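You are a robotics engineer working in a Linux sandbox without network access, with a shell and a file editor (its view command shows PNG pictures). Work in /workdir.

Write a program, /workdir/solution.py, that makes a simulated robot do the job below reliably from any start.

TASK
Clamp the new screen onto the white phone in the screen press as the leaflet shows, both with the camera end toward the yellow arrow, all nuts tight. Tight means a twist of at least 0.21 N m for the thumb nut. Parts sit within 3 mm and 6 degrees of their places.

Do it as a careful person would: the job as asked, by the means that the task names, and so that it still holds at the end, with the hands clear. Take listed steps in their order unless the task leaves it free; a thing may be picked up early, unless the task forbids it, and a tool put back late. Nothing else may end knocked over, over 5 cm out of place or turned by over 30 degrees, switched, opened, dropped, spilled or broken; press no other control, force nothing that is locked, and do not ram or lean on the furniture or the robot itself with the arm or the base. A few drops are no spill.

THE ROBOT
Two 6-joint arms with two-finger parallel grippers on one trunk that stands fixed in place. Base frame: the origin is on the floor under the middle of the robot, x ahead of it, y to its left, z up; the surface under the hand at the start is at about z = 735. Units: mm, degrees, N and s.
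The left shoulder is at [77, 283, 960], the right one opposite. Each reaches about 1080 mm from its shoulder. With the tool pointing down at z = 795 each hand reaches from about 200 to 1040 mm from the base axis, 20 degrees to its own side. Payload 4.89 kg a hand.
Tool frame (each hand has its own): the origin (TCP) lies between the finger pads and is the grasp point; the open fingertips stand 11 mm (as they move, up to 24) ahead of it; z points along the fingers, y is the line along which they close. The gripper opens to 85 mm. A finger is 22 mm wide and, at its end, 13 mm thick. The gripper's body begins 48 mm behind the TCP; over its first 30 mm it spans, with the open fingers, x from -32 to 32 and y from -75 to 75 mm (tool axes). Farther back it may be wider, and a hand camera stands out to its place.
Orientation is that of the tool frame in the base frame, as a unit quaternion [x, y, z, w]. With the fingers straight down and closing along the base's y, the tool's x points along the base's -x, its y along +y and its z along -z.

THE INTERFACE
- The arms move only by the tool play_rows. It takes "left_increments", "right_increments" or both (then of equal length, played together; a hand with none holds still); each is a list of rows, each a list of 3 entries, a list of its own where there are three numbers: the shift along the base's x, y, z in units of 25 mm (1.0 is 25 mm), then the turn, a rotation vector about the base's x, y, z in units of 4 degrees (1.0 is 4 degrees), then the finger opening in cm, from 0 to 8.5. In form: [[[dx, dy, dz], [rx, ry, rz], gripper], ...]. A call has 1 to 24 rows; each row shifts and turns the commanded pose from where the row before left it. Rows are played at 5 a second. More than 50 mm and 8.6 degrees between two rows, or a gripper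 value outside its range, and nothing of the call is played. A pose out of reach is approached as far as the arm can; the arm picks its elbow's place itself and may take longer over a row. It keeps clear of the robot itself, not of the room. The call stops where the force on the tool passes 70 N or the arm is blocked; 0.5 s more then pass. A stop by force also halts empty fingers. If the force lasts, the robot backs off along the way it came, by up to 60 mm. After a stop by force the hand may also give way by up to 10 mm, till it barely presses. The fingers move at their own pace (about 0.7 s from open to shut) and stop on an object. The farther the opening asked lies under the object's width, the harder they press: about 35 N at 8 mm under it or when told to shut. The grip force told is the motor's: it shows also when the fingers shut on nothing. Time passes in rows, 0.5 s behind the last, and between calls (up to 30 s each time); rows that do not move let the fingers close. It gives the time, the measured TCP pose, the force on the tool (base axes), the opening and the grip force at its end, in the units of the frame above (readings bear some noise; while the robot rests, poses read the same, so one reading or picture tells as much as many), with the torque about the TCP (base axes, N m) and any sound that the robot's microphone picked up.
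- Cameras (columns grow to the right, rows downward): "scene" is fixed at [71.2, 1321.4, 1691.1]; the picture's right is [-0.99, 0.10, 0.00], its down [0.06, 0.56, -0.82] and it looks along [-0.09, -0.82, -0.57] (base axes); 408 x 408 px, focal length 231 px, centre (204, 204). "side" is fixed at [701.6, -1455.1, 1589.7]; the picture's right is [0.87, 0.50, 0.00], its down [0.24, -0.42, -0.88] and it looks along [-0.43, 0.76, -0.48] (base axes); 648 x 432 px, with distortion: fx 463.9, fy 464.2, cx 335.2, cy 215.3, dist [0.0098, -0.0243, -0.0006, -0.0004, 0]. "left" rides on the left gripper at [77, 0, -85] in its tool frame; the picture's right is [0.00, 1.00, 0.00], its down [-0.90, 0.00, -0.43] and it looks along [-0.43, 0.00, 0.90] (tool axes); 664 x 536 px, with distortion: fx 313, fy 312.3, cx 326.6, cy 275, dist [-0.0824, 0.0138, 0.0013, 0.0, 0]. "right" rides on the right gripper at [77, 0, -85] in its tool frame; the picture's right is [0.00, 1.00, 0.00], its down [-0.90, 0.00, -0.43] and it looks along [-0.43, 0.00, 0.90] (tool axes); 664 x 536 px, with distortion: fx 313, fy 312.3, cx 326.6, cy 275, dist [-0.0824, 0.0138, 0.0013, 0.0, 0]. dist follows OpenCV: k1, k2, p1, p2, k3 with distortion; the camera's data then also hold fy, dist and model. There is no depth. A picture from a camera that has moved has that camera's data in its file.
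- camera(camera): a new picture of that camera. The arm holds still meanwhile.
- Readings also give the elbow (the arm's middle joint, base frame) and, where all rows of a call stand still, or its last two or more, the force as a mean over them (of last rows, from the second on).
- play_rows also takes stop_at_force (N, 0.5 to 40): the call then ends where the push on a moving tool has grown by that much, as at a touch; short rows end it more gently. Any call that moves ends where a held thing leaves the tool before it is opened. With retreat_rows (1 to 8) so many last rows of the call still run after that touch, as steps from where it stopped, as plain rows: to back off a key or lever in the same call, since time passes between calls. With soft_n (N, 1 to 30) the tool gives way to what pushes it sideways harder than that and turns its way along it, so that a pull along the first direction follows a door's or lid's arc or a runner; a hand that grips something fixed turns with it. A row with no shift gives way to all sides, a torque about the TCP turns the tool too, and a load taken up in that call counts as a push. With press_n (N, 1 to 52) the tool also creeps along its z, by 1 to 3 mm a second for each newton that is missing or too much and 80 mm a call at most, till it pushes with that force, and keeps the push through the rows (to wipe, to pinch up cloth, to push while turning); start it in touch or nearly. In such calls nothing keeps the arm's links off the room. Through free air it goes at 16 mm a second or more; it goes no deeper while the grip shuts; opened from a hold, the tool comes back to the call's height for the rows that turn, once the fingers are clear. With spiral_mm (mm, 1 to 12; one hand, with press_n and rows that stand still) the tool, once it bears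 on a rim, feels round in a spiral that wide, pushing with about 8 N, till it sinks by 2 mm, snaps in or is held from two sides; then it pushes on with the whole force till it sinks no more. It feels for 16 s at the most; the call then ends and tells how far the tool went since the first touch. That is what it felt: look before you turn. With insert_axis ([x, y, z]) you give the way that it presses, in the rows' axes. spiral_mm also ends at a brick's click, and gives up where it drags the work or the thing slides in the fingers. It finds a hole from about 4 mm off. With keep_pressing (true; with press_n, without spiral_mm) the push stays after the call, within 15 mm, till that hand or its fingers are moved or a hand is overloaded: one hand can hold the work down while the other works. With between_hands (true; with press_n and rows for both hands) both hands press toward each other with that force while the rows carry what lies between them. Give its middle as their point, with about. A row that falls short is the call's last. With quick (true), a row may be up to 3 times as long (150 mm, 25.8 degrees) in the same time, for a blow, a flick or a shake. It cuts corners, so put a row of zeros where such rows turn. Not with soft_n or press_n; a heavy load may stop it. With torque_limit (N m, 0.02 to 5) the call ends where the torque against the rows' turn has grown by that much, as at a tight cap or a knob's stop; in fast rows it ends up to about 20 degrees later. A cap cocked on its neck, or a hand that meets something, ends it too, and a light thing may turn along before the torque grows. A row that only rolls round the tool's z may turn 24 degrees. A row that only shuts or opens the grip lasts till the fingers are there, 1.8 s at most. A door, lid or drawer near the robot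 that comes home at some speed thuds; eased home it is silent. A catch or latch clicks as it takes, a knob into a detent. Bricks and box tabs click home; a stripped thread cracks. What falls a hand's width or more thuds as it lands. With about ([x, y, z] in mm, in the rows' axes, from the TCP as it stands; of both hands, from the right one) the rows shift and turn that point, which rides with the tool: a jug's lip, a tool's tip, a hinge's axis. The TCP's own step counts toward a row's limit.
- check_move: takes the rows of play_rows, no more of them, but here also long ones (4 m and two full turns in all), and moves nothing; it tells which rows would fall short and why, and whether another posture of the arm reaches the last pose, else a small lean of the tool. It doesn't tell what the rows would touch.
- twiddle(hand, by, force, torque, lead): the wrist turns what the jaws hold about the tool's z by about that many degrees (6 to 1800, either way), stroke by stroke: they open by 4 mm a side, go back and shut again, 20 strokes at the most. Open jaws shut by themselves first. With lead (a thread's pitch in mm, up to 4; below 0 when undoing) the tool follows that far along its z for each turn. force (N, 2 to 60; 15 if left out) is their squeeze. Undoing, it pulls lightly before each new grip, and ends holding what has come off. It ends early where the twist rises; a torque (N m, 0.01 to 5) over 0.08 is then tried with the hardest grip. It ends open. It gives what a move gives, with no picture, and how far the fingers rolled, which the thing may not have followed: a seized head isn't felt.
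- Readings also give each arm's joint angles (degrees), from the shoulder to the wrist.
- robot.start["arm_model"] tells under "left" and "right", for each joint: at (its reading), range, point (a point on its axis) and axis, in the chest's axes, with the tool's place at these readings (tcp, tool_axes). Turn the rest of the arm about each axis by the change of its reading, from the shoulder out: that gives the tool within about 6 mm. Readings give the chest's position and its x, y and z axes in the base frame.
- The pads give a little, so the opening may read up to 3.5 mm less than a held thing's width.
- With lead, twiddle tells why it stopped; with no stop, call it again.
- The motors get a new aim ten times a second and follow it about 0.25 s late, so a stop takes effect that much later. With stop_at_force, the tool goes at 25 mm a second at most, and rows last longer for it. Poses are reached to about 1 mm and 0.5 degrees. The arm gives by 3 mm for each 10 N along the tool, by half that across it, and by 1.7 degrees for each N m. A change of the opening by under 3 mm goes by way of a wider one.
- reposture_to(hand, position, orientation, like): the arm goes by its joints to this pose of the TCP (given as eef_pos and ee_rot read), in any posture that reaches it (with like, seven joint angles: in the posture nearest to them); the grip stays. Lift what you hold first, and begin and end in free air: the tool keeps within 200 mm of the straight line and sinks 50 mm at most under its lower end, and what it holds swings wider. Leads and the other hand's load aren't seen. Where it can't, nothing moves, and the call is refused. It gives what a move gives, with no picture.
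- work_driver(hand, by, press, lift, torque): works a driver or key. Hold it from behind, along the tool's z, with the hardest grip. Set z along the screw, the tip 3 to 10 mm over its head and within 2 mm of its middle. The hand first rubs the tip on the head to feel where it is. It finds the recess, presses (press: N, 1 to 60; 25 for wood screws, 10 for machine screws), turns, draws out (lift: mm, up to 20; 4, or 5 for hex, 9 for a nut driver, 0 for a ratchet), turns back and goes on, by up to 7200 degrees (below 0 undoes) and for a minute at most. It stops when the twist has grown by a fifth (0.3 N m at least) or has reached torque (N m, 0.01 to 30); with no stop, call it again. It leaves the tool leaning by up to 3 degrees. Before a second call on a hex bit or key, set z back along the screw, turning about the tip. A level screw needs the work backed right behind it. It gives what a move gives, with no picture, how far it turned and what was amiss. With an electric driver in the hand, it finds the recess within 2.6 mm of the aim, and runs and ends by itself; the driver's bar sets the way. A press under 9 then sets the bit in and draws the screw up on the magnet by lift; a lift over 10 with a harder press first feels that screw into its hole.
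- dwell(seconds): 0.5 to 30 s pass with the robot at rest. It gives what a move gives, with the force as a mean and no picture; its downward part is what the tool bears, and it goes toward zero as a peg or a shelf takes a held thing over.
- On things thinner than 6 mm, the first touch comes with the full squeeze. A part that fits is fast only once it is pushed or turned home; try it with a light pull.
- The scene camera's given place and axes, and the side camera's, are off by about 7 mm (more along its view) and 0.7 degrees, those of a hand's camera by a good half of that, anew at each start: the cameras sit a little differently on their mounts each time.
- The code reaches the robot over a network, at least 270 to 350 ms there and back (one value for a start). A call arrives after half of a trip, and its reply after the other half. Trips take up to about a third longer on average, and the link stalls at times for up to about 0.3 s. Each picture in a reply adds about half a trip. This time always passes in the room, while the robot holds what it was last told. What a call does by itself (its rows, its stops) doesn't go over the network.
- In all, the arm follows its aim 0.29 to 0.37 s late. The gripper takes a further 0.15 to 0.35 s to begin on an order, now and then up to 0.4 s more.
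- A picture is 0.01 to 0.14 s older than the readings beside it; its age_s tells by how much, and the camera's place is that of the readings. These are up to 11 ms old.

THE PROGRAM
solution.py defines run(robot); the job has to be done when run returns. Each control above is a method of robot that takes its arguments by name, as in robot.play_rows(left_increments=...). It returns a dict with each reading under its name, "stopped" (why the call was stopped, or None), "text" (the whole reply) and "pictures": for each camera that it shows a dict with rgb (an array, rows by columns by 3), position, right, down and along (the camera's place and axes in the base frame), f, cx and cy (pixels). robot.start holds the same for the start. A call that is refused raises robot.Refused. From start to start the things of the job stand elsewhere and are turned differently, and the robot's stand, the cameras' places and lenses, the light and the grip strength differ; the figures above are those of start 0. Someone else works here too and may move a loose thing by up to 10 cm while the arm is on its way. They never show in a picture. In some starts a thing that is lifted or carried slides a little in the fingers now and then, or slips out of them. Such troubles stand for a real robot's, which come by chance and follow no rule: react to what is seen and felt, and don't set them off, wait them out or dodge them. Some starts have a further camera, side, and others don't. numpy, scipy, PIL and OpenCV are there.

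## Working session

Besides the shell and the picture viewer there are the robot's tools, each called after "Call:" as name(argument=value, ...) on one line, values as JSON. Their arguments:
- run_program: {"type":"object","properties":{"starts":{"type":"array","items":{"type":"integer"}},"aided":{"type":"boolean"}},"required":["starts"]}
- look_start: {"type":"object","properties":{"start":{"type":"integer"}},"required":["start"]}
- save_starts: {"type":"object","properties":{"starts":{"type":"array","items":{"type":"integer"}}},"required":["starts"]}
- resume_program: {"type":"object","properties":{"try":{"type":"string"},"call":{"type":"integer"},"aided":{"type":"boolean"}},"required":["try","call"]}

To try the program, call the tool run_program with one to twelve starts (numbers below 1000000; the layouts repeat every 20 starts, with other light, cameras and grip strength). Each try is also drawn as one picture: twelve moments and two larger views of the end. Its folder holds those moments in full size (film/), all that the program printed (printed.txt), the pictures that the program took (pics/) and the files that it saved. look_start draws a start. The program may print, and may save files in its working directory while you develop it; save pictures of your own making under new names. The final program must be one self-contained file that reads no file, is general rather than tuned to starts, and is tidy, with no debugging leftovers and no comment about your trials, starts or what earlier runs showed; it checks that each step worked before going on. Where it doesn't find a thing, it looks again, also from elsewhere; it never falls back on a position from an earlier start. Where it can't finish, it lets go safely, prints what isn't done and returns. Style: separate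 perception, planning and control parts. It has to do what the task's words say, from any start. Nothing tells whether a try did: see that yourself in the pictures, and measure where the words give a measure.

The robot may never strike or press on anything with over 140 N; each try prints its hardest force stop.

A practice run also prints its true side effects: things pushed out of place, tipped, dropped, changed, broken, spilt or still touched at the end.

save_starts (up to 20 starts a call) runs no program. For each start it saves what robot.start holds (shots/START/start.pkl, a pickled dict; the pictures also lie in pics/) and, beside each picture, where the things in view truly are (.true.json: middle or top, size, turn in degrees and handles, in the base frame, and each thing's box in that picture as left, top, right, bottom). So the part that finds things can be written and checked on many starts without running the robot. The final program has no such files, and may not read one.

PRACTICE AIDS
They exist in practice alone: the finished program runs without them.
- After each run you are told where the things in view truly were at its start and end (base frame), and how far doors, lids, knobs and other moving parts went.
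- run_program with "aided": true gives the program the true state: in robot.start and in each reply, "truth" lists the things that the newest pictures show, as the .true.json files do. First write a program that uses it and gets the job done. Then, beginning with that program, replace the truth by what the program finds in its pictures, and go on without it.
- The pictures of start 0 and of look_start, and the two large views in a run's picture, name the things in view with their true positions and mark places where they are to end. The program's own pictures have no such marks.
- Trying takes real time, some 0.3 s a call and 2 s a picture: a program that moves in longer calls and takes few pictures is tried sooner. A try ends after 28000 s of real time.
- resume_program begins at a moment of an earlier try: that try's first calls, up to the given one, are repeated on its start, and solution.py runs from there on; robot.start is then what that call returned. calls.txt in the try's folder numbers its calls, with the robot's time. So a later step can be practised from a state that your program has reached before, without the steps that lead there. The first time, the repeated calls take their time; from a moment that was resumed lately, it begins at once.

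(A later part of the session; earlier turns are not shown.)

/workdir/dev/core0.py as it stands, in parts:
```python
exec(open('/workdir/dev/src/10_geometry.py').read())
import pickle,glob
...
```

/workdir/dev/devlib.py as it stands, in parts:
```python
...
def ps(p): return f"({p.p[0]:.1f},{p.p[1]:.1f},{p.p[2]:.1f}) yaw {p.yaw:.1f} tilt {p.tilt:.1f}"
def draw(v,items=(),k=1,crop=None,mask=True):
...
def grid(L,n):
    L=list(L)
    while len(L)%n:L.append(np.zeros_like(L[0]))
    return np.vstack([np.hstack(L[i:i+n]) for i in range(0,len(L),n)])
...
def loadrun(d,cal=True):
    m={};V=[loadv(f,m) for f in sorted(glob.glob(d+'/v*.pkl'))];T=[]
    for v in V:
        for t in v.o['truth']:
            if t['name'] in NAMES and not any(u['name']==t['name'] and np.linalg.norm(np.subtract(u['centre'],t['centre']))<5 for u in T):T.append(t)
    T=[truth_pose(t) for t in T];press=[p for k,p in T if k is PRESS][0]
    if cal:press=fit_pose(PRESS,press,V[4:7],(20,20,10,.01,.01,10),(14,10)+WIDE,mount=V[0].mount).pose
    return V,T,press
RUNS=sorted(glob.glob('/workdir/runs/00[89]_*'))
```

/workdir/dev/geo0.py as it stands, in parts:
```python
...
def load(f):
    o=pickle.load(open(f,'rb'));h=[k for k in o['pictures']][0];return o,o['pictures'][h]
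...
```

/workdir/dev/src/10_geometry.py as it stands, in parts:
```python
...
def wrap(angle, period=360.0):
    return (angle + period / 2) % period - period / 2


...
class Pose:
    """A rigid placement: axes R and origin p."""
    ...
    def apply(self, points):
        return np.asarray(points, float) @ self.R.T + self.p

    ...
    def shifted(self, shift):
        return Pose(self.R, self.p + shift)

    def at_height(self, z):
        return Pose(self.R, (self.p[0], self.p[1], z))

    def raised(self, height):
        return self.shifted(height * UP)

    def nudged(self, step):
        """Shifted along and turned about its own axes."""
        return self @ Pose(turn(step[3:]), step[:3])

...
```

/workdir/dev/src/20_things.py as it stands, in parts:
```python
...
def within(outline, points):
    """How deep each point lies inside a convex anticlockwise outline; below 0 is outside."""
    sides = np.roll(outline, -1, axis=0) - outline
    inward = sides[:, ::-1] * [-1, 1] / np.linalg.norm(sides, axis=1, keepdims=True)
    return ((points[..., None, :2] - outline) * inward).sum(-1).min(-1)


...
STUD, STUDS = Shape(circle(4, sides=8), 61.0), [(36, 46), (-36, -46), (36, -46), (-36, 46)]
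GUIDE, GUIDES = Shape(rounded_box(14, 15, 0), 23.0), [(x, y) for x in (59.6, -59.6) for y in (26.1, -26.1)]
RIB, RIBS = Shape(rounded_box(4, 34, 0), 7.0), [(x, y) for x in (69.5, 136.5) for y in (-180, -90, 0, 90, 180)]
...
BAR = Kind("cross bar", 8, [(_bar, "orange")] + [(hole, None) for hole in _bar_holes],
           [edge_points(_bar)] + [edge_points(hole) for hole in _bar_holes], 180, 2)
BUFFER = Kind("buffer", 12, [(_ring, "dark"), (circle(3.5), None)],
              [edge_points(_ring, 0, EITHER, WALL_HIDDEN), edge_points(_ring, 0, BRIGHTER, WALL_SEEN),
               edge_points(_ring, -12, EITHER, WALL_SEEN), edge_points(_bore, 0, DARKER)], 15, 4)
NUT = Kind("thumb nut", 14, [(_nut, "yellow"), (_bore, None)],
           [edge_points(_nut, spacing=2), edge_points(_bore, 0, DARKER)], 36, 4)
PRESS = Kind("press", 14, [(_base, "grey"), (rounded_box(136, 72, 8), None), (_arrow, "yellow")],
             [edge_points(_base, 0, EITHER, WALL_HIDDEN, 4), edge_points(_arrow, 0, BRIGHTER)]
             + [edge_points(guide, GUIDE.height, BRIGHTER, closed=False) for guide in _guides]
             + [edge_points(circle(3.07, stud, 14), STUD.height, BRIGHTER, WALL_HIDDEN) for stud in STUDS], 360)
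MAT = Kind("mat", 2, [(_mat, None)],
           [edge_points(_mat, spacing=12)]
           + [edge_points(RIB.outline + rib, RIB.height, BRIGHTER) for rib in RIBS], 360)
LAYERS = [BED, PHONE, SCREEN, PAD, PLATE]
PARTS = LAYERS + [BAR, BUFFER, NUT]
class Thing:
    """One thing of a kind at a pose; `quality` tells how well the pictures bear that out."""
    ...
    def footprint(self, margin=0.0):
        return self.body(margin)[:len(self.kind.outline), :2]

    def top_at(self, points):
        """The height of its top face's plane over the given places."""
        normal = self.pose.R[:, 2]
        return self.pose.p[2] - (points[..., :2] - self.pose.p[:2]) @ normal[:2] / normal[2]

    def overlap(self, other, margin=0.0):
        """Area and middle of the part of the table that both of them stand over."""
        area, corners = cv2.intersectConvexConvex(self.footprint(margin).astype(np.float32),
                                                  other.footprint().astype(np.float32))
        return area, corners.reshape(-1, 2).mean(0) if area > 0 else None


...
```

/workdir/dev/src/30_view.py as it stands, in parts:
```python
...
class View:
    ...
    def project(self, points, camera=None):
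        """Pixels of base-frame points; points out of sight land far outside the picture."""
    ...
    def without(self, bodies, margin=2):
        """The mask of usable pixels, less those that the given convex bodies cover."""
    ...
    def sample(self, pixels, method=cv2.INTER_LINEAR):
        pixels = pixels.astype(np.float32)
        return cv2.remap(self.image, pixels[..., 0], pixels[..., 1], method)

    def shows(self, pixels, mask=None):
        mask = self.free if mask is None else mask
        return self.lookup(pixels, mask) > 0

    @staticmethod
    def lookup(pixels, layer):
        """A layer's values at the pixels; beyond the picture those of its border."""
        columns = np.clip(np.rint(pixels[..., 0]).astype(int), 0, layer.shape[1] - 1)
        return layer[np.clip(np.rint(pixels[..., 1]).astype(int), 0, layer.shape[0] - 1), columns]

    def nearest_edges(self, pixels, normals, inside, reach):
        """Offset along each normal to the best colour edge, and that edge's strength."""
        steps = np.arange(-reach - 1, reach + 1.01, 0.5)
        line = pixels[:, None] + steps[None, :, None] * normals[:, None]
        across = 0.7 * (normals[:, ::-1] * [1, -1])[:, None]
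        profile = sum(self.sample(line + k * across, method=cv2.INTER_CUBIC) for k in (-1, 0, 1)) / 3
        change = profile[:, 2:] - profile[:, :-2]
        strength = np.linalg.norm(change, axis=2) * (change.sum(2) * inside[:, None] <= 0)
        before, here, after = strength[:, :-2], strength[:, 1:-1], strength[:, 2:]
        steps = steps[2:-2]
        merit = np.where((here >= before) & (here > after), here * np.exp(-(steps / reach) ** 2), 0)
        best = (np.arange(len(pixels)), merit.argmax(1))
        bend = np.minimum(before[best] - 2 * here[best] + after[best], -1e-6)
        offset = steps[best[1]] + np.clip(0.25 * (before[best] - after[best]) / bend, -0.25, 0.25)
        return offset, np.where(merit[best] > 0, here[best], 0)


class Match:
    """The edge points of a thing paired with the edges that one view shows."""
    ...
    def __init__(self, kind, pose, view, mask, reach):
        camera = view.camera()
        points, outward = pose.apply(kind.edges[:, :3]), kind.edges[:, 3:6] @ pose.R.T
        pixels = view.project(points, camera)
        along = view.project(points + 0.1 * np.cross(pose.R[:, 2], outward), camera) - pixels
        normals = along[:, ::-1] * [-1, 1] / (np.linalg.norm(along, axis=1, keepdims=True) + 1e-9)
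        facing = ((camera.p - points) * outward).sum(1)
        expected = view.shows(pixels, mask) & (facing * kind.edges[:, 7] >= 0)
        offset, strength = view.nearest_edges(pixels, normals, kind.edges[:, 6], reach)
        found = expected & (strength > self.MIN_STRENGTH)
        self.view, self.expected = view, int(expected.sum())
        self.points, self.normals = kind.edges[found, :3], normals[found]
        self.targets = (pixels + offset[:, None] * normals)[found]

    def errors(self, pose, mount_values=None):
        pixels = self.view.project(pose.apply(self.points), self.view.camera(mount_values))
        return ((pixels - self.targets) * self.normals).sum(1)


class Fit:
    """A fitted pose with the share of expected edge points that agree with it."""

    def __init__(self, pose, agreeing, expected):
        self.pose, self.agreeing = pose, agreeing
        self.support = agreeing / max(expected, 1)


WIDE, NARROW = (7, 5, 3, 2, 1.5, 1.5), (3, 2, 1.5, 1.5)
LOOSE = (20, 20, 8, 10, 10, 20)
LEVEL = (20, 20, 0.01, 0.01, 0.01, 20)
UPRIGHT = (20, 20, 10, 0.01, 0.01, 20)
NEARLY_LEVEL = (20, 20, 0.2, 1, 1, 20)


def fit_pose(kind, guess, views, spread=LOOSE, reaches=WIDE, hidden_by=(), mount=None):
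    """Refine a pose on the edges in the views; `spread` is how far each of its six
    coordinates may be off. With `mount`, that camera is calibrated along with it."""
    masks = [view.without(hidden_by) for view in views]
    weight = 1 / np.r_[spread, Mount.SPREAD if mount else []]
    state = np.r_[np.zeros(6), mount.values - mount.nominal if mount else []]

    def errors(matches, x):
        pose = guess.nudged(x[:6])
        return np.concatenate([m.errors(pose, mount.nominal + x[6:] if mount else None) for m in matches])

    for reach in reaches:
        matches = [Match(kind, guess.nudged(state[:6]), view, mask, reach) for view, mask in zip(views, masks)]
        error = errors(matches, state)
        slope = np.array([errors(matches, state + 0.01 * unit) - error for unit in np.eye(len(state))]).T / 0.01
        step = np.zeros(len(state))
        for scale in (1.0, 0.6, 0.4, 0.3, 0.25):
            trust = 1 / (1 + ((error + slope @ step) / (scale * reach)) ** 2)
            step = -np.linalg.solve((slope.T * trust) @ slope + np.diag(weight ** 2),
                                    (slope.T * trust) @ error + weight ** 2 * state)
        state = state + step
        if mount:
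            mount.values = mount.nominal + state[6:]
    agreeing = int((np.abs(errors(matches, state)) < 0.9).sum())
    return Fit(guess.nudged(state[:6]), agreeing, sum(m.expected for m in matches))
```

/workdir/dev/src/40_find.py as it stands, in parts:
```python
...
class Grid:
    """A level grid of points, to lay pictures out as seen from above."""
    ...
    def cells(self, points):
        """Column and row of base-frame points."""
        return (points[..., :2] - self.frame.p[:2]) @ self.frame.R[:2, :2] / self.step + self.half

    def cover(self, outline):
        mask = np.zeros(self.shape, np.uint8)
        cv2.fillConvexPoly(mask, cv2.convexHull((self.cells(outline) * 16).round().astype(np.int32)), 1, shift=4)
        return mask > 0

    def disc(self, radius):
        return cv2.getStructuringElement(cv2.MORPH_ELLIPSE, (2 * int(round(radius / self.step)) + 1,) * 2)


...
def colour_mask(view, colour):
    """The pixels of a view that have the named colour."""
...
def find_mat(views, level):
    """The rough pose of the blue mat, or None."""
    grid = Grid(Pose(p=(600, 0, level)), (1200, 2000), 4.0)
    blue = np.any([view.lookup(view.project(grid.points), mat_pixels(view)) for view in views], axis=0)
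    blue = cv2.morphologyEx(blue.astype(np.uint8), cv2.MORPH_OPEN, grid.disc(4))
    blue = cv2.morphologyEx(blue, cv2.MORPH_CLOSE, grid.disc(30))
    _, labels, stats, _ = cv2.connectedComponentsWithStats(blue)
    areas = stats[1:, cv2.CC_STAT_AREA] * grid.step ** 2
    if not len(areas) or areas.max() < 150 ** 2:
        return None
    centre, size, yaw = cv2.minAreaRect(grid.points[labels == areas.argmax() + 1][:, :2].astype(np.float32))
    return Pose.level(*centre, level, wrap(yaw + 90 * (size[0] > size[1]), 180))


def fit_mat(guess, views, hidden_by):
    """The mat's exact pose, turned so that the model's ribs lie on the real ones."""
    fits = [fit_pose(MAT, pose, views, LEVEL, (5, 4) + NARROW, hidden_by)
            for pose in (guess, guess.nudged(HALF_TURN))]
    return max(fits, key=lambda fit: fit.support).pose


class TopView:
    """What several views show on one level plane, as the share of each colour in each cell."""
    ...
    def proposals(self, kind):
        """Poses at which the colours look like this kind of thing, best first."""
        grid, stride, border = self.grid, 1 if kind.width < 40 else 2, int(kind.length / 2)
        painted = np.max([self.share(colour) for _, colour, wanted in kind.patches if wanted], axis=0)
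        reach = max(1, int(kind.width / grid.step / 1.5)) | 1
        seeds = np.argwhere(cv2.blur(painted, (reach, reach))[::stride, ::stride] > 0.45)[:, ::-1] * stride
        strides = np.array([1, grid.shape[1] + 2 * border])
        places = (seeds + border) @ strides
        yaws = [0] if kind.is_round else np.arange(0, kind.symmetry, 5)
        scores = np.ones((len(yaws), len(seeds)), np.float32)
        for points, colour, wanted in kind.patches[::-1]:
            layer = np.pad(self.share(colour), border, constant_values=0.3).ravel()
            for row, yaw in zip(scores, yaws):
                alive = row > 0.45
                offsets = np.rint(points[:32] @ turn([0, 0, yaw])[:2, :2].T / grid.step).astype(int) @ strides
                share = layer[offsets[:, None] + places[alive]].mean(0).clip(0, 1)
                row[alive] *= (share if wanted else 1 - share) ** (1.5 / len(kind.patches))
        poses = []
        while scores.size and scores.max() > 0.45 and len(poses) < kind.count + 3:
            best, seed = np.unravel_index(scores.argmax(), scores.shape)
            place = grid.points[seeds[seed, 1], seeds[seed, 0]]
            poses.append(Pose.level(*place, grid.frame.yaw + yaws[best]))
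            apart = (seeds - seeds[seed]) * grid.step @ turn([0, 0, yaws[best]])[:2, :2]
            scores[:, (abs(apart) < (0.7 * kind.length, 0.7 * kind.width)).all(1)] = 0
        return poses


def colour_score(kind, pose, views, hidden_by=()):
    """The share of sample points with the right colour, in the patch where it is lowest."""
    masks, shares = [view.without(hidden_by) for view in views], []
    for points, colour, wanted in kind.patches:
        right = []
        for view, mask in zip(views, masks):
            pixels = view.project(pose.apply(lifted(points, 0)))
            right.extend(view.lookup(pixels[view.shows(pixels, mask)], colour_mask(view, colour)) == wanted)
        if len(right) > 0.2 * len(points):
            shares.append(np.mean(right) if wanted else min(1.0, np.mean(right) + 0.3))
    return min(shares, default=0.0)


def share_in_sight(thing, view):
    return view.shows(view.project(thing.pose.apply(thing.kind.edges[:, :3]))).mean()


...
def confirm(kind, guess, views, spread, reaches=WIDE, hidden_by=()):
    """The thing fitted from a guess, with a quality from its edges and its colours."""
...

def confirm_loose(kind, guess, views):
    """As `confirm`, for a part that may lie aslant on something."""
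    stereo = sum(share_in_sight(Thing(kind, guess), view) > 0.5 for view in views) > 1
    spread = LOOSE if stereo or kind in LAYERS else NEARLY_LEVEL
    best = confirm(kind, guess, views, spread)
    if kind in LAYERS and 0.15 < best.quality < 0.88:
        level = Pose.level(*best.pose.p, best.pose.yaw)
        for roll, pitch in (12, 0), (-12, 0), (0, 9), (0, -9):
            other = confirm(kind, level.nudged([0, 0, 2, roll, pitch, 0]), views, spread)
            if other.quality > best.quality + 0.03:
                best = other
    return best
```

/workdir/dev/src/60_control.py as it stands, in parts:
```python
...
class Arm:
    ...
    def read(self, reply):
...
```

View /tmp/a.png

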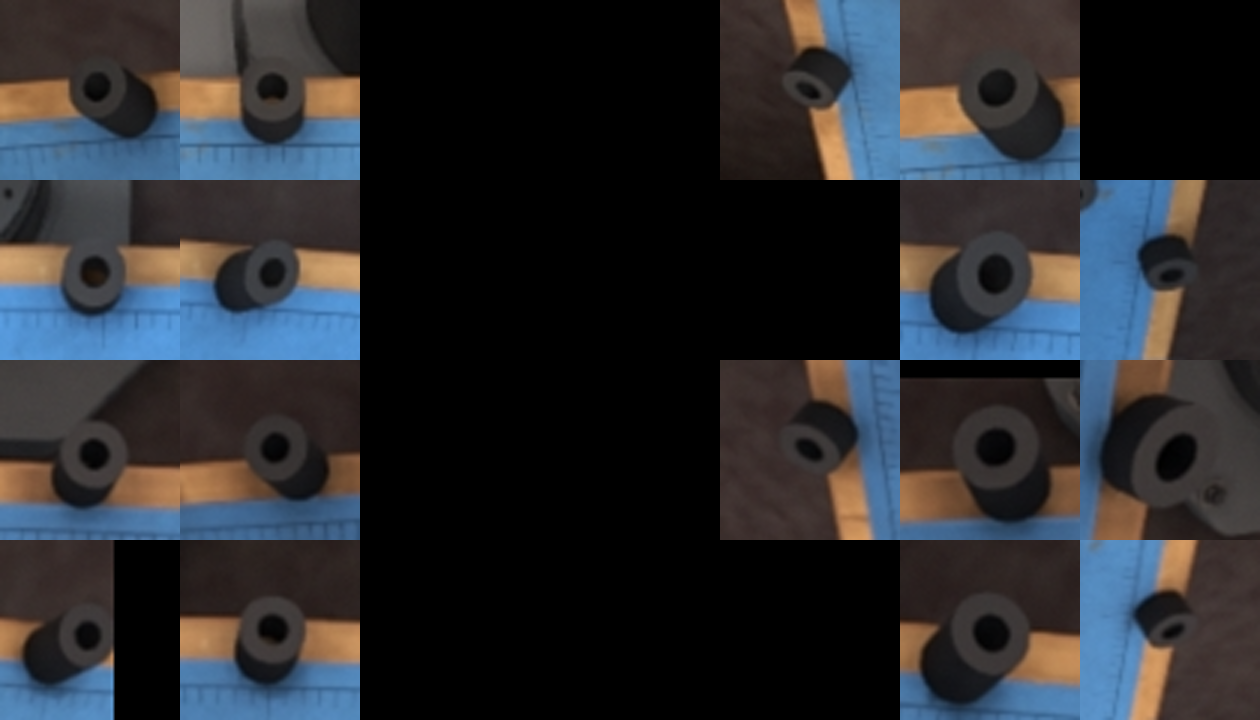

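```bash
cd /workdir/dev && python - <<'E'
s=open('src/10_geometry.py').read()
s=s.replace('''    def nudged(self, step):''','''    def advanced(self, distance):
        """Shifted along its own z."""
        return self.shifted(distance * self.R[:, 2])

    def levelled(self):
        return Pose.level(*self.p, self.yaw)

    def nudged(self, step):''')
s+='''

def lookup(cells, layer):
    """A raster's values at (column, row) places; beyond the raster those of its border."""
    columns = np.clip(np.rint(cells[..., 0]).astype(int), 0, layer.shape[1] - 1)
    return layer[np.clip(np.rint(cells[..., 1]).astype(int), 0, layer.shape[0] - 1), columns]
'''
open('src/10_geometry.py','w').write(s)

s=open('src/30_view.py').read()
a=s.index('    @staticmethod\n    def lookup');b=s.index('    def nearest_edges')
s=s[:a]+s[b:]
s=s.replace('self.lookup(','lookup(')
s=s.replace('''        self.view, self.expected = view, int(expected.sum())
''','''        self.view, self.expected, self.found = view, expected, found
''')
s=s.replace('''        return ((pixels - self.targets) * self.normals).sum(1)
''','''        return ((pixels - self.targets) * self.normals).sum(1)

    def agreeing(self, pose):
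        """For each edge point, whether the view shows an edge just there."""
        close = self.found.copy()
        close[self.found] = np.abs(self.errors(pose)) < 0.9
        return close
''')
a=s.index('class Fit:');b=s.index('WIDE, NARROW =')
s=s[:a]+s[b:]
s=s.replace('''NEARLY_LEVEL = (20, 20, 0.2, 1, 1, 20)
''','''NEARLY_LEVEL = (20, 20, 0.2, 1, 1, 20)
STEADY = (1.5, 1.5, 0.1, 0.1, 0.1, 1.5)
''')
s=s.replace('''    coordinates may be off. With `mount`, that camera is calibrated along with it."""''','''    coordinates may be off. With `mount`, that camera is calibrated along with it.
    The quality of the resulting thing is the share of its edges that the views show."""''')
s=s.replace('''    agreeing = int((np.abs(errors(matches, state)) < 0.9).sum())
    return Fit(guess.nudged(state[:6]), agreeing, sum(m.expected for m in matches))
''','''    pose = guess.nudged(state[:6])
    agreeing, expected = np.sum([(m.agreeing(pose).sum(), m.expected.sum()) for m in matches], axis=0)
    return Thing(kind, pose, agreeing / max(expected, 12))
''')
open('src/30_view.py','w').write(s)

s=open('src/40_find.py').read()
s=s.replace('view.lookup(','lookup(').replace('fit.support','fit.quality')
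s=s.replace('''        poses = []
        while scores.size and scores.max() > 0.45 and len(poses) < kind.count + 3:
            best, seed = np.unravel_index(scores.argmax(), scores.shape)
''','''        off_mat = -within(MAT.outline, (seeds - grid.half) * grid.step)
        scores = (scores > 0.45) * (scores + (off_mat < 10))
        poses = []
        while scores.any() and len(poses) < 3 * kind.count + 1:
            best, seed = np.unravel_index(scores.argmax(), scores.shape)
''')
s=s.replace('''"""Poses at which the colours look like this kind of thing, best first."""''','''"""Poses at which the colours look like this kind of thing, the best on the mat first."""''')
s=s.replace("min(1.0, np.mean(right) + 0.3)","min(1.0, np.mean(right) + 0.4)")
a=s.index('def confirm_loose')
s=s[:a]+'''def confirm_loose(kind, guess, views, hidden_by):
    """As `confirm`, for a part that may lie aslant on something."""
    stereo = sum(share_in_sight(Thing(kind, guess), view) > 0.5 for view in views) > 1
    spread = LOOSE if stereo or kind in LAYERS else NEARLY_LEVEL
    best = confirm(kind, guess, views, spread, WIDE, hidden_by)
    if kind in LAYERS and 0.15 < best.quality < 0.88:
        level = best.pose.levelled()
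        for roll, pitch in (12, 0), (-12, 0), (0, 9), (0, -9):
            other = confirm(kind, level.nudged([0, 0, 2, roll, pitch, 0]), views, spread, WIDE, hidden_by)
            if other.quality > best.quality + 0.03:
                best = other
    return best


def follow(thing, views, hidden_by):
    """A known thing as new views show it; it keeps its height and slant unless it has moved."""
    steady = confirm(thing.kind, thing.pose, views, STEADY, NARROW, hidden_by)
    if steady.quality > 0.85:
        return steady
    moved = confirm_loose(thing.kind, thing.pose, views, hidden_by)
    return moved if moved.quality > steady.quality + 0.05 else steady


def share_shown_over(thing, other, views):
    """How much of a thing's outline shows where it crosses another thing; None if out of sight."""
    crossing = within(other.footprint(), thing.pose.apply(thing.kind.edges[:, :3])) > 1.5
    matches = [Match(thing.kind, thing.pose, view, view.free, 1.5) for view in views]
    expected = sum(match.expected[crossing].sum() for match in matches)
    return sum(match.agreeing(thing.pose)[crossing].sum() for match in matches) / expected if expected > 3 else None


def calibrate(mount, press, views):
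    """Fit a hand camera's mount and the press to each other; gives the press."""
    tries = []
    for depth in 0, 7, -7, 14, -14:
        mount.values = mount.nominal + [0, 0, depth, 0, 0, 0]
        guess = fit_pose(PRESS, press.pose, views[:4], UPRIGHT, (12, 9) + WIDE, press.load).pose
        tries.append((fit_pose(PRESS, guess, views, UPRIGHT, (14, 10) + WIDE, press.load, mount), mount.values))
        if tries[-1][0].quality > 0.92:
            break
    seen, mount.values = max(tries, key=lambda pair: pair[0].quality)
    return seen
'''
# calibrate belongs to the bench, which knows what stands in the press
a=s.index('\n\ndef calibrate');s=s[:a]
open('src/40_find.py','w').write(s)
E
cat > src/45_bench.py <<'E'


class Bench:
    """What is known of the mat, the press, the parts in the press and the loose parts."""

    SEARCH_MARGIN = 80.0
    MIN_QUALITY = 0.6

    def __init__(self, mat):
        self.lay_mat(mat)
        self.press = None
        self.loose = []
        self.mounted = []       # posed in the press's frame
        self.views = []         # those of the last update

    def lay_mat(self, mat):
        self.mat, self.level = mat, mat.p[2]
        self.grid = Grid(mat.raised(5), (MAT.length + 300, MAT.width + 300), 1.5)
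        self.unexplained = np.zeros(self.grid.shape, bool)

    def ribs(self):
        return [Thing(RIB, self.mat.nudged([x, y, RIB.height, 0, 0, 0])) for x, y in RIBS]

    def on_press(self, shape, places):
        return [Thing(shape, self.press.nudged([x, y, shape.height, 0, 0, 0])) for x, y in places]

    def press_parts(self):
        return [Thing(PRESS, self.press)] + self.on_press(STUD, STUDS) + self.on_press(GUIDE, GUIDES)

    def stud_bodies(self):
        return [stud.body() for stud in self.on_press(STUD, STUDS)]

    def stack(self):
        return [Thing(part.kind, self.press @ part.pose) for part in self.mounted]

    def stack_bodies(self):
        return [thing.body(0.5) for thing in self.stack()]

    def of_kind(self, kind):
        return [thing for thing in self.loose if thing.kind is kind]

    def top_view(self, views, height):
        size = np.array([MAT.length, MAT.width]) + 2 * self.SEARCH_MARGIN
        return TopView(views, self.mat.raised(height), size)

    def measure_press(self, views, hidden_by=()):
        """Follow the press in new views; tells whether it stands where it was."""
        hidden_by = list(hidden_by) + self.stack_bodies()
        seen = confirm(PRESS, self.press, views, LEVEL, NARROW, hidden_by)
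        if seen.quality < 0.7:
            seen = confirm(PRESS, self.press, views, LEVEL, (10,) + WIDE, hidden_by)
        if seen.quality > 0.5:
            self.press = seen.pose
        return seen.quality > 0.5

    def find_press(self, views):
        """Search the views for the press; tells whether it is there."""
        if self.press and self.measure_press(views):
            return True
        found = [confirm(PRESS, guess, views, LEVEL if self.mounted else UPRIGHT, (12, 9) + WIDE)
                 for guess in self.top_view(views, PRESS.height).proposals(PRESS)]
        best = max(found, key=lambda thing: thing.quality, default=None)
        if best is None or best.quality < 0.3:
            return False
        self.press = best.pose
        return True

    def calibrate(self, mount, views):
        """Fit a hand camera's mount and the press to each other; tells whether they agree."""
        tries, hidden_by = [], self.stack_bodies()
        for depth in 0, 7, -7, 14, -14:
            mount.values = mount.nominal + [0, 0, depth, 0, 0, 0]
            guess = fit_pose(PRESS, self.press, views, UPRIGHT, (12, 9) + WIDE, hidden_by).pose
            tries.append((fit_pose(PRESS, guess, views, UPRIGHT, (14, 10) + WIDE, hidden_by, mount), mount.values))
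            if tries[-1][0].quality > 0.92:
                break
        seen, mount.values = max(tries, key=lambda pair: pair[0].quality)
        self.press, mount.calibrated = seen.pose.levelled(), seen.quality > 0.8
        return mount.calibrated

    def measure_mat(self, views):
        """Place the mat exactly, level with the foot of the press."""
        guess = find_mat(views, self.press.p[2] - PRESS.height) or self.mat
        self.lay_mat(fit_mat(guess, views, [thing.body(1) for thing in self.press_parts() + self.loose]))

    def update(self, views, heights=()):
        """Find the loose parts in the views; those out of sight stay as they are known.
        `heights` above the mat are searched as well, for a part that fell on the press."""
        studs = self.stud_bodies()
        in_sight = [thing for thing in self.loose if max(share_in_sight(thing, view) for view in views) > 0.7]
        unseen = [thing for thing in self.loose if thing not in in_sight]
        found = [follow(thing, views, studs) for thing in in_sight]
        for height in (10.0, *heights):
            top_view = self.top_view(views, height)
            for kind in PARTS:
                for guess in top_view.proposals(kind) if self.lacks(kind, found + unseen) else ():
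                    if kind.is_round and height == 10.0:
                        guess = guess.at_height(self.level + kind.height)
                    sure = [thing for thing in found + unseen + self.stack() if thing.quality > 0.8]
                    if self.lacks(kind, found + unseen) and not any(coincide(Thing(kind, guess), t) for t in sure):
                        found.append(confirm_loose(kind, guess, views, studs))
        self.loose = [self.grounded(thing) for thing in self.distinct(found, unseen)]
        self.views = views
        self.mark_unexplained(views)

    def lacks(self, kind, sightings):
        """Whether some thing of the kind is not yet clearly seen."""
        return sum(thing.kind is kind and thing.quality > 0.8 for thing in self.distinct(sightings, []) + self.stack()) < kind.count

    def distinct(self, found, unseen):
        """The best sightings, with no thing twice and no more of a kind than there are."""
        kept, stack = [], self.stack()
        found = sorted((thing for thing in found if thing.quality > self.MIN_QUALITY), key=lambda t: -t.quality)
        for thing in sorted(found + unseen, key=lambda t: t.quality < 0.75):
            rivals = kept + [part for part in stack if part.kind is thing.kind or thing.quality < 0.75]
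            if sum(other.kind is thing.kind for other in rivals) < thing.kind.count and thing.pose.tilt < 50:
                if not any(coincide(thing, other) for other in rivals):
                    kept.append(thing)
        return kept

    def grounded(self, thing):
        """The thing, raised if it was measured as sunk into the mat or the table."""
        floor = self.level - MAT.height * (within(MAT.body(self.mat)[:4, :2], thing.pose.p) < 0)
        return Thing(thing.kind, thing.pose.at_height(max(thing.pose.p[2], floor + thing.kind.height)), thing.quality)

    def mark_unexplained(self, views):
        """Note where the mat is covered by something that is none of the known things."""
        known = [thing.body(1.5) for thing in self.loose + self.stack() + self.press_parts()]
        seen, blue = np.zeros((2, *self.grid.shape), bool)
        on_mat = self.grid.cover(MAT.body(self.mat, -6))
        for view in views:
            pixels = view.project(self.grid.points[on_mat])
            shown = view.shows(pixels, view.without(known))
            seen[on_mat] |= shown
            blue[on_mat] |= shown & lookup(pixels, colour_mask(view, "blue"))
        strange = np.where(seen, ~blue, self.unexplained).astype(np.uint8)
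        for body in known:
            strange[self.grid.cover(body)] = 0
        self.unexplained = cv2.morphologyEx(strange, cv2.MORPH_OPEN, self.grid.disc(1.5)) > 0

    def lies_on(self, upper, lower):
        """Whether one thing rests on another: by whose outline shows there, else by their heights."""
        area, middle = lower.overlap(upper)
        if upper is lower or area < 2:
            return False
        shown = share_shown_over(upper, lower, self.views), share_shown_over(lower, upper, self.views)
        if None not in shown and abs(shown[0] - shown[1]) > 0.3:
            return shown[0] > shown[1]
        return upper.top_at(middle) > lower.top_at(middle)

    def covers(self, thing):
        return [other for other in self.loose if self.lies_on(other, thing)]
E
cat >> src/40_find.py <<'E'


def coincide(one, other):
    """Whether two sightings can only be one and the same thing."""
    if one.kind is not other.kind and not (one.kind in LAYERS and other.kind in LAYERS):
        return False
    shared = one.overlap(other)[0] / (one.kind.length * one.kind.width)
    return shared > (0.4 if one.kind is other.kind else 0.8)
E
cat > t10.py <<'E'
from devlib import *
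for d in RUNS[int(sys.argv[1]):int(sys.argv[2])]:
    V,T,press=loadrun(d,cal=False);t0=time.time()
    b=Bench(find_mat(V[:4],737));ok=b.find_press(V[:4])
    ok=b.calibrate(V[0].mount,V[:7]);b.measure_mat(V[:7]);t1=time.time()
    b.update(V[:7]);t2=time.time()
    def rep():
        out=[]
        for th in b.loose:
            kind=th.kind
            e=min([(np.linalg.norm((th.pose.p-q.p)[:2]),th.pose.p[2]-q.p[2],wrap(th.pose.yaw-q.yaw,kind.symmetry)) for k,q in T if k is kind],default=(999,0,0))
            if th.quality<.75 or e[0]>2.5 or abs(e[1])>2 or (abs(e[2])>2 and not kind.is_round):out.append(f'{kind.name[:6]} {th.quality:.2f}[{e[0]:.0f},{e[1]:.0f},{e[2]:.0f}|{th.pose.tilt:.0f}]')
        return *out,'miss',*[k.name[:6] for k in PARTS if len(b.of_kind(k))<k.count],int(b.unexplained.sum()*2.25),*[c.kind.name[:3]+'/'+t.kind.name[:3] for t in b.loose for c in b.covers(t)]
    print(d[-2:],ok,f'{np.linalg.norm(b.press.p-press.p):.1f} mat {b.mat.yaw:.1f} t {t1-t0:.1f} {t2-t1:.1f}',*rep())
    for v in V[7:]:
        t=time.time();b.update([v]);print('     ',f'{time.time()-t:.1f}',*rep())
E
(python t10.py 0 9 > /tmp/o1 2>&1 & python t10.py 9 17 > /tmp/o2 2>&1; wait; cat /tmp/o1 /tmp/o2)
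```

```text
40 True 0.6 mat -180.0 t 2.9 5.5 miss 0 pho/scr yel/scr
      1.0 screen 0.74[0,-0,0|0] miss 0 yel/scr pho/scr
      1.0 screen 0.73[0,-0,0|0] miss 0 yel/scr pho/scr
      0.7 screen 0.73[0,-0,0|0] miss cross  2864 yel/scr pho/scr
41 True 0.6 mat 0.0 t 2.7 4.7 miss screen 4475
      0.8 miss screen 4860
      0.6 miss screen 4826
      0.5 miss screen 4826
42 True 0.4 mat 0.0 t 3.2 3.8 miss cross  468 yel/scr
      0.5 miss cross  560 yel/scr
      0.5 miss cross  587 yel/scr
      0.3 miss cross  713 yel/scr
43 True 0.7 mat -0.0 t 2.4 3.4 miss 0 red/cro
      0.3 miss 0 red/cro
      0.2 miss 0 red/cro
      0.2 miss 0 red/cro
44 True 0.1 mat -0.1 t 2.7 3.3 miss cross  378 scr/cro
      0.5 miss cross  852 scr/cro
      0.5 miss cross  855 scr/cro
      0.2 miss cross  650 scr/cro
45 True 0.9 mat 0.6 t 2.4 4.0 miss screen 4083
      0.7 miss screen 4452
      0.6 miss screen 4450
      0.7 miss screen thumb  5656
46 True 1.3 mat -0.1 t 2.7 4.7 miss cross  2187
      0.5 miss cross  2265
      0.4 miss cross  2283
      0.3 miss cross  2360
47 True 0.6 mat -180.0 t 3.0 5.3 miss screen 4682
      1.3 miss screen 5031
      1.2 miss screen 5098
      0.7 miss screen 5098
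48 True 0.0 mat 180.0 t 3.0 5.6 thumb  0.68[1,0,-0|0] miss screen 3978
      1.0 thumb  0.68[1,0,-0|0] miss screen 4434
      0.9 thumb  0.68[1,0,-0|0] miss screen 4434
      0.5 miss screen 4326
49 True 0.6 mat -179.9 t 2.7 5.0 miss thumb  0 yel/scr
      1.3 miss thumb  126 yel/scr
      1.2 miss thumb  0 yel/scr
      0.9 miss thumb  0 yel/scr
50 True 0.1 mat 0.0 t 2.8 5.7 cross  0.65[274,-2,86|39] cross  0.63[355,-1,87|39] miss screen 5141 cro/buf cro/cro
      0.7 cross  0.65[274,-2,86|39] cross  0.63[355,-1,87|39] miss screen 5712 cro/buf cro/cro
      0.6 cross  0.63[468,2,-5|0] miss screen cross  5800
      0.8 miss screen cross  5850
52 True 0.6 mat 0.0 t 2.4 5.1 miss cross  1030 red/cro yel/scr
      0.5 miss cross  1030 yel/scr red/cro
      0.4 miss cross  1064 red/cro yel/scr
      0.2 miss cross  1201 red/cro yel/scr
54 True 0.6 mat -0.0 t 2.3 5.6 screen 0.74[0,-0,-0|1] cross  0.67[8,-1,-0|1] miss cross  1543 pho/scr
      1.5 screen 0.61[0,0,-0|1] cross  0.67[8,-1,-0|1] miss cross  1543 pho/scr
      0.9 screen 0.61[0,0,-0|1] miss cross  1503 pho/scr
      0.7 screen 0.61[0,0,-0|1] miss cross  1597 pho/scr
56 True 0.5 mat 180.0 t 2.4 4.4 screen 0.65[1,-0,-0|0] miss 0 pho/scr
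      0.7 screen 0.62[1,-0,-0|0] miss 0 pho/scr
      0.7 miss screen 3649
      0.5 miss screen 3665
57 True 0.3 mat -179.9 t 2.5 5.3 cross  0.62[9,0,0|2] miss 0 yel/scr
      1.1 cross  0.62[9,0,0|2] miss 0 yel/scr
      1.7 screen 0.70[1,0,0|0] cross  0.62[9,0,0|2] miss 0 yel/scr
      0.7 screen 0.70[1,0,0|0] cross  0.62[9,0,0|2] miss thumb  805 yel/scr
58 True 0.6 mat -0.0 t 2.8 5.6 cross  0.70[0,-1,-0|2] miss 0 pho/scr red/cro
      0.8 cross  0.70[0,-1,-0|2] miss 0 pho/scr red/cro
      0.8 cross  0.70[0,-1,-0|2] miss 0 pho/scr red/cro
      0.5 cross  0.70[0,-1,-0|2] miss 0 pho/scr red/cro
59 True 0.5 mat 0.0 t 3.1 6.7 miss screen buffer 2988
      1.0 miss screen buffer 3181
      0.9 miss screen buffer 3325
      0.7 buffer 0.75[1,1,-5|0] miss screen 3325
```

```bash
cd /workdir/dev && cat > t14.py <<'E'
from devlib import *
ims=[]
def crops(V,q,items,r=30):
    row=[]
    for v in V:
        u=v.project(q.p[None])[0].astype(int);im=cv2.copyMakeBorder(draw(v,items,k=3,mask=False),300,300,300,300,0)
        if 0<u[0]<660 and 0<u[1]<530: row.append(cv2.resize(im[3*(u[1]+100-r):3*(u[1]+100+r),3*(u[0]+100-r):3*(u[0]+100+r)],(180,180)))
    return (row+[np.zeros((180,180,3),np.uint8)]*7)[:7]
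for n,K in (('49',NUT),('48',NUT),('59',BUFFER),('50',BAR)):
    d=[r for r in RUNS if r[-2:]==n][0]
    V,T,press=loadrun(d,cal=True)
    b=Bench(find_mat(V[:4],737));b.press=press;b.update(V[:7])
    tv=b.top_view(V[:7],10);pr=tv.proposals(K)
    for k,q in T:
        if k is K and min([np.linalg.norm(t.pose.p-q.p) for t in b.of_kind(K) if t.quality>.75],default=99)>5:
            c=confirm_loose(K,q,V[:7],[])
            print(n,ps(q),'prop dist',[round(np.linalg.norm(p.p-q.p)) for p in pr],ps(c.pose),round(c.quality,2),round(colour_score(K,c.pose,V[:7]),2))
            ims+=crops(V,q,[(K,c.pose)],30 if K.is_round else 90)
    if K is BAR: ims+=crops(V,b.of_kind(BAR)[0].pose,[(K,b.of_kind(BAR)[0].pose)],90)
cv2.imwrite('/tmp/a.png',grid(ims,7))
E
python t14.py
```

```text
48 (317.0,-211.0,751.0) yaw 74.0 tilt 0.0 prop dist [116, 75, 76, 4, 308, 291, 228, 202] (316.7,-211.1,750.3) yaw 74.0 tilt 0.7 0.71 0.5
59 (503.0,-67.0,748.0) yaw 20.0 tilt 0.0 prop dist [195, 194, 282, 74, 112, 309, 266, 212, 205, 272, 276, 215, 305] (501.8,-66.2,747.6) yaw 20.3 tilt 9.3 0.63 0.6
59 (509.0,149.0,749.0) yaw 30.0 tilt 0.0 prop dist [57, 105, 281, 186, 136, 314, 297, 201, 216, 291, 285, 4, 321] (508.4,149.4,748.1) yaw 30.5 tilt 10.5 0.74 0.81
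50 (424.0,218.0,745.0) yaw 5.0 tilt 0.0 prop dist [206, 485, 118, 96, 356, 271, 483] (424.3,218.5,744.2) yaw 4.7 tilt 1.5 0.35 0.4
50 (637.0,216.0,745.0) yaw -42.0 tilt 0.0 prop dist [8, 481, 331, 304, 470, 410, 562] (637.4,215.4,744.3) yaw -42.1 tilt 1.4 0.72 0.53Traceback (most recent call last):
  File "/workdir/dev/t14.py", line 19, in <module>
    if K is BAR: ims+=crops(V,b.of_kind(BAR)[0].pose,[(K,b.of_kind(BAR)[0].pose)],90)
                              ~~~~~~~~~~~~~~^^^
IndexError: list index out of range
```

View /tmp/a.png

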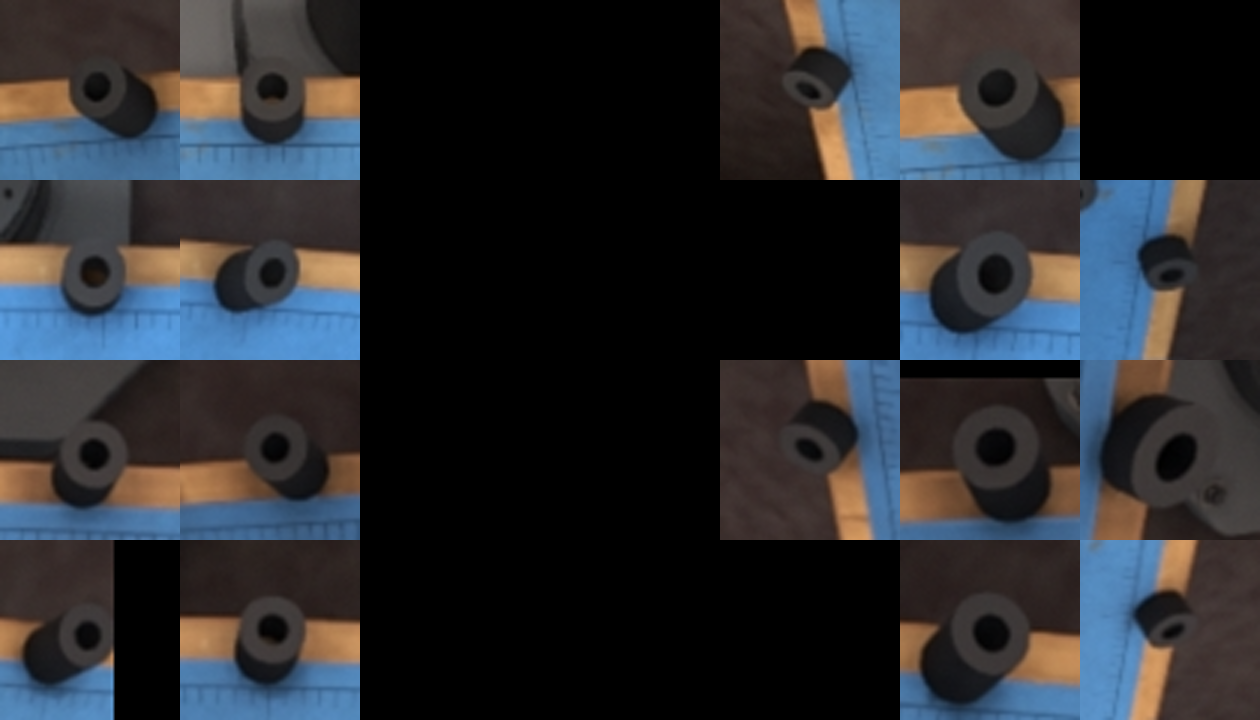

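```bash
cd /workdir/dev && sed -i '/if K is BAR: ims/d' t14.py && cat >> t14.py <<'E'
V,T,press=loadrun([r for r in RUNS if r[-2:]=='49'][0]);print([ps(q) for k,q in T if k is NUT]);print([(t['name'],t['centre']) for t in json.load(open(glob.glob('../shots/9/pics/*scene.true.json')[0])).get('things',[]) if 'nut' in t['name']] if 0 else '')
V5,_,_=loadrun([r for r in RUNS if r[-2:]=='50'][0])
a=cv2.imread('/tmp/a.png');b=cv2.resize(grid([draw(V[0],mask=False),draw(V[2],mask=False),draw(V5[2],mask=False)],3),(1260,339));cv2.imwrite('/tmp/a.png',np.vstack([a,b]))
E
python t14.py | tail -2
```

```text
['(650.0,-108.0,750.0) yaw 174.0 tilt 0.0', '(382.0,-135.0,751.0) yaw 123.0 tilt 0.0', '(392.0,-67.0,751.0) yaw -23.0 tilt 0.0', '(343.0,-66.0,751.0) yaw 4.0 tilt 0.0']
```

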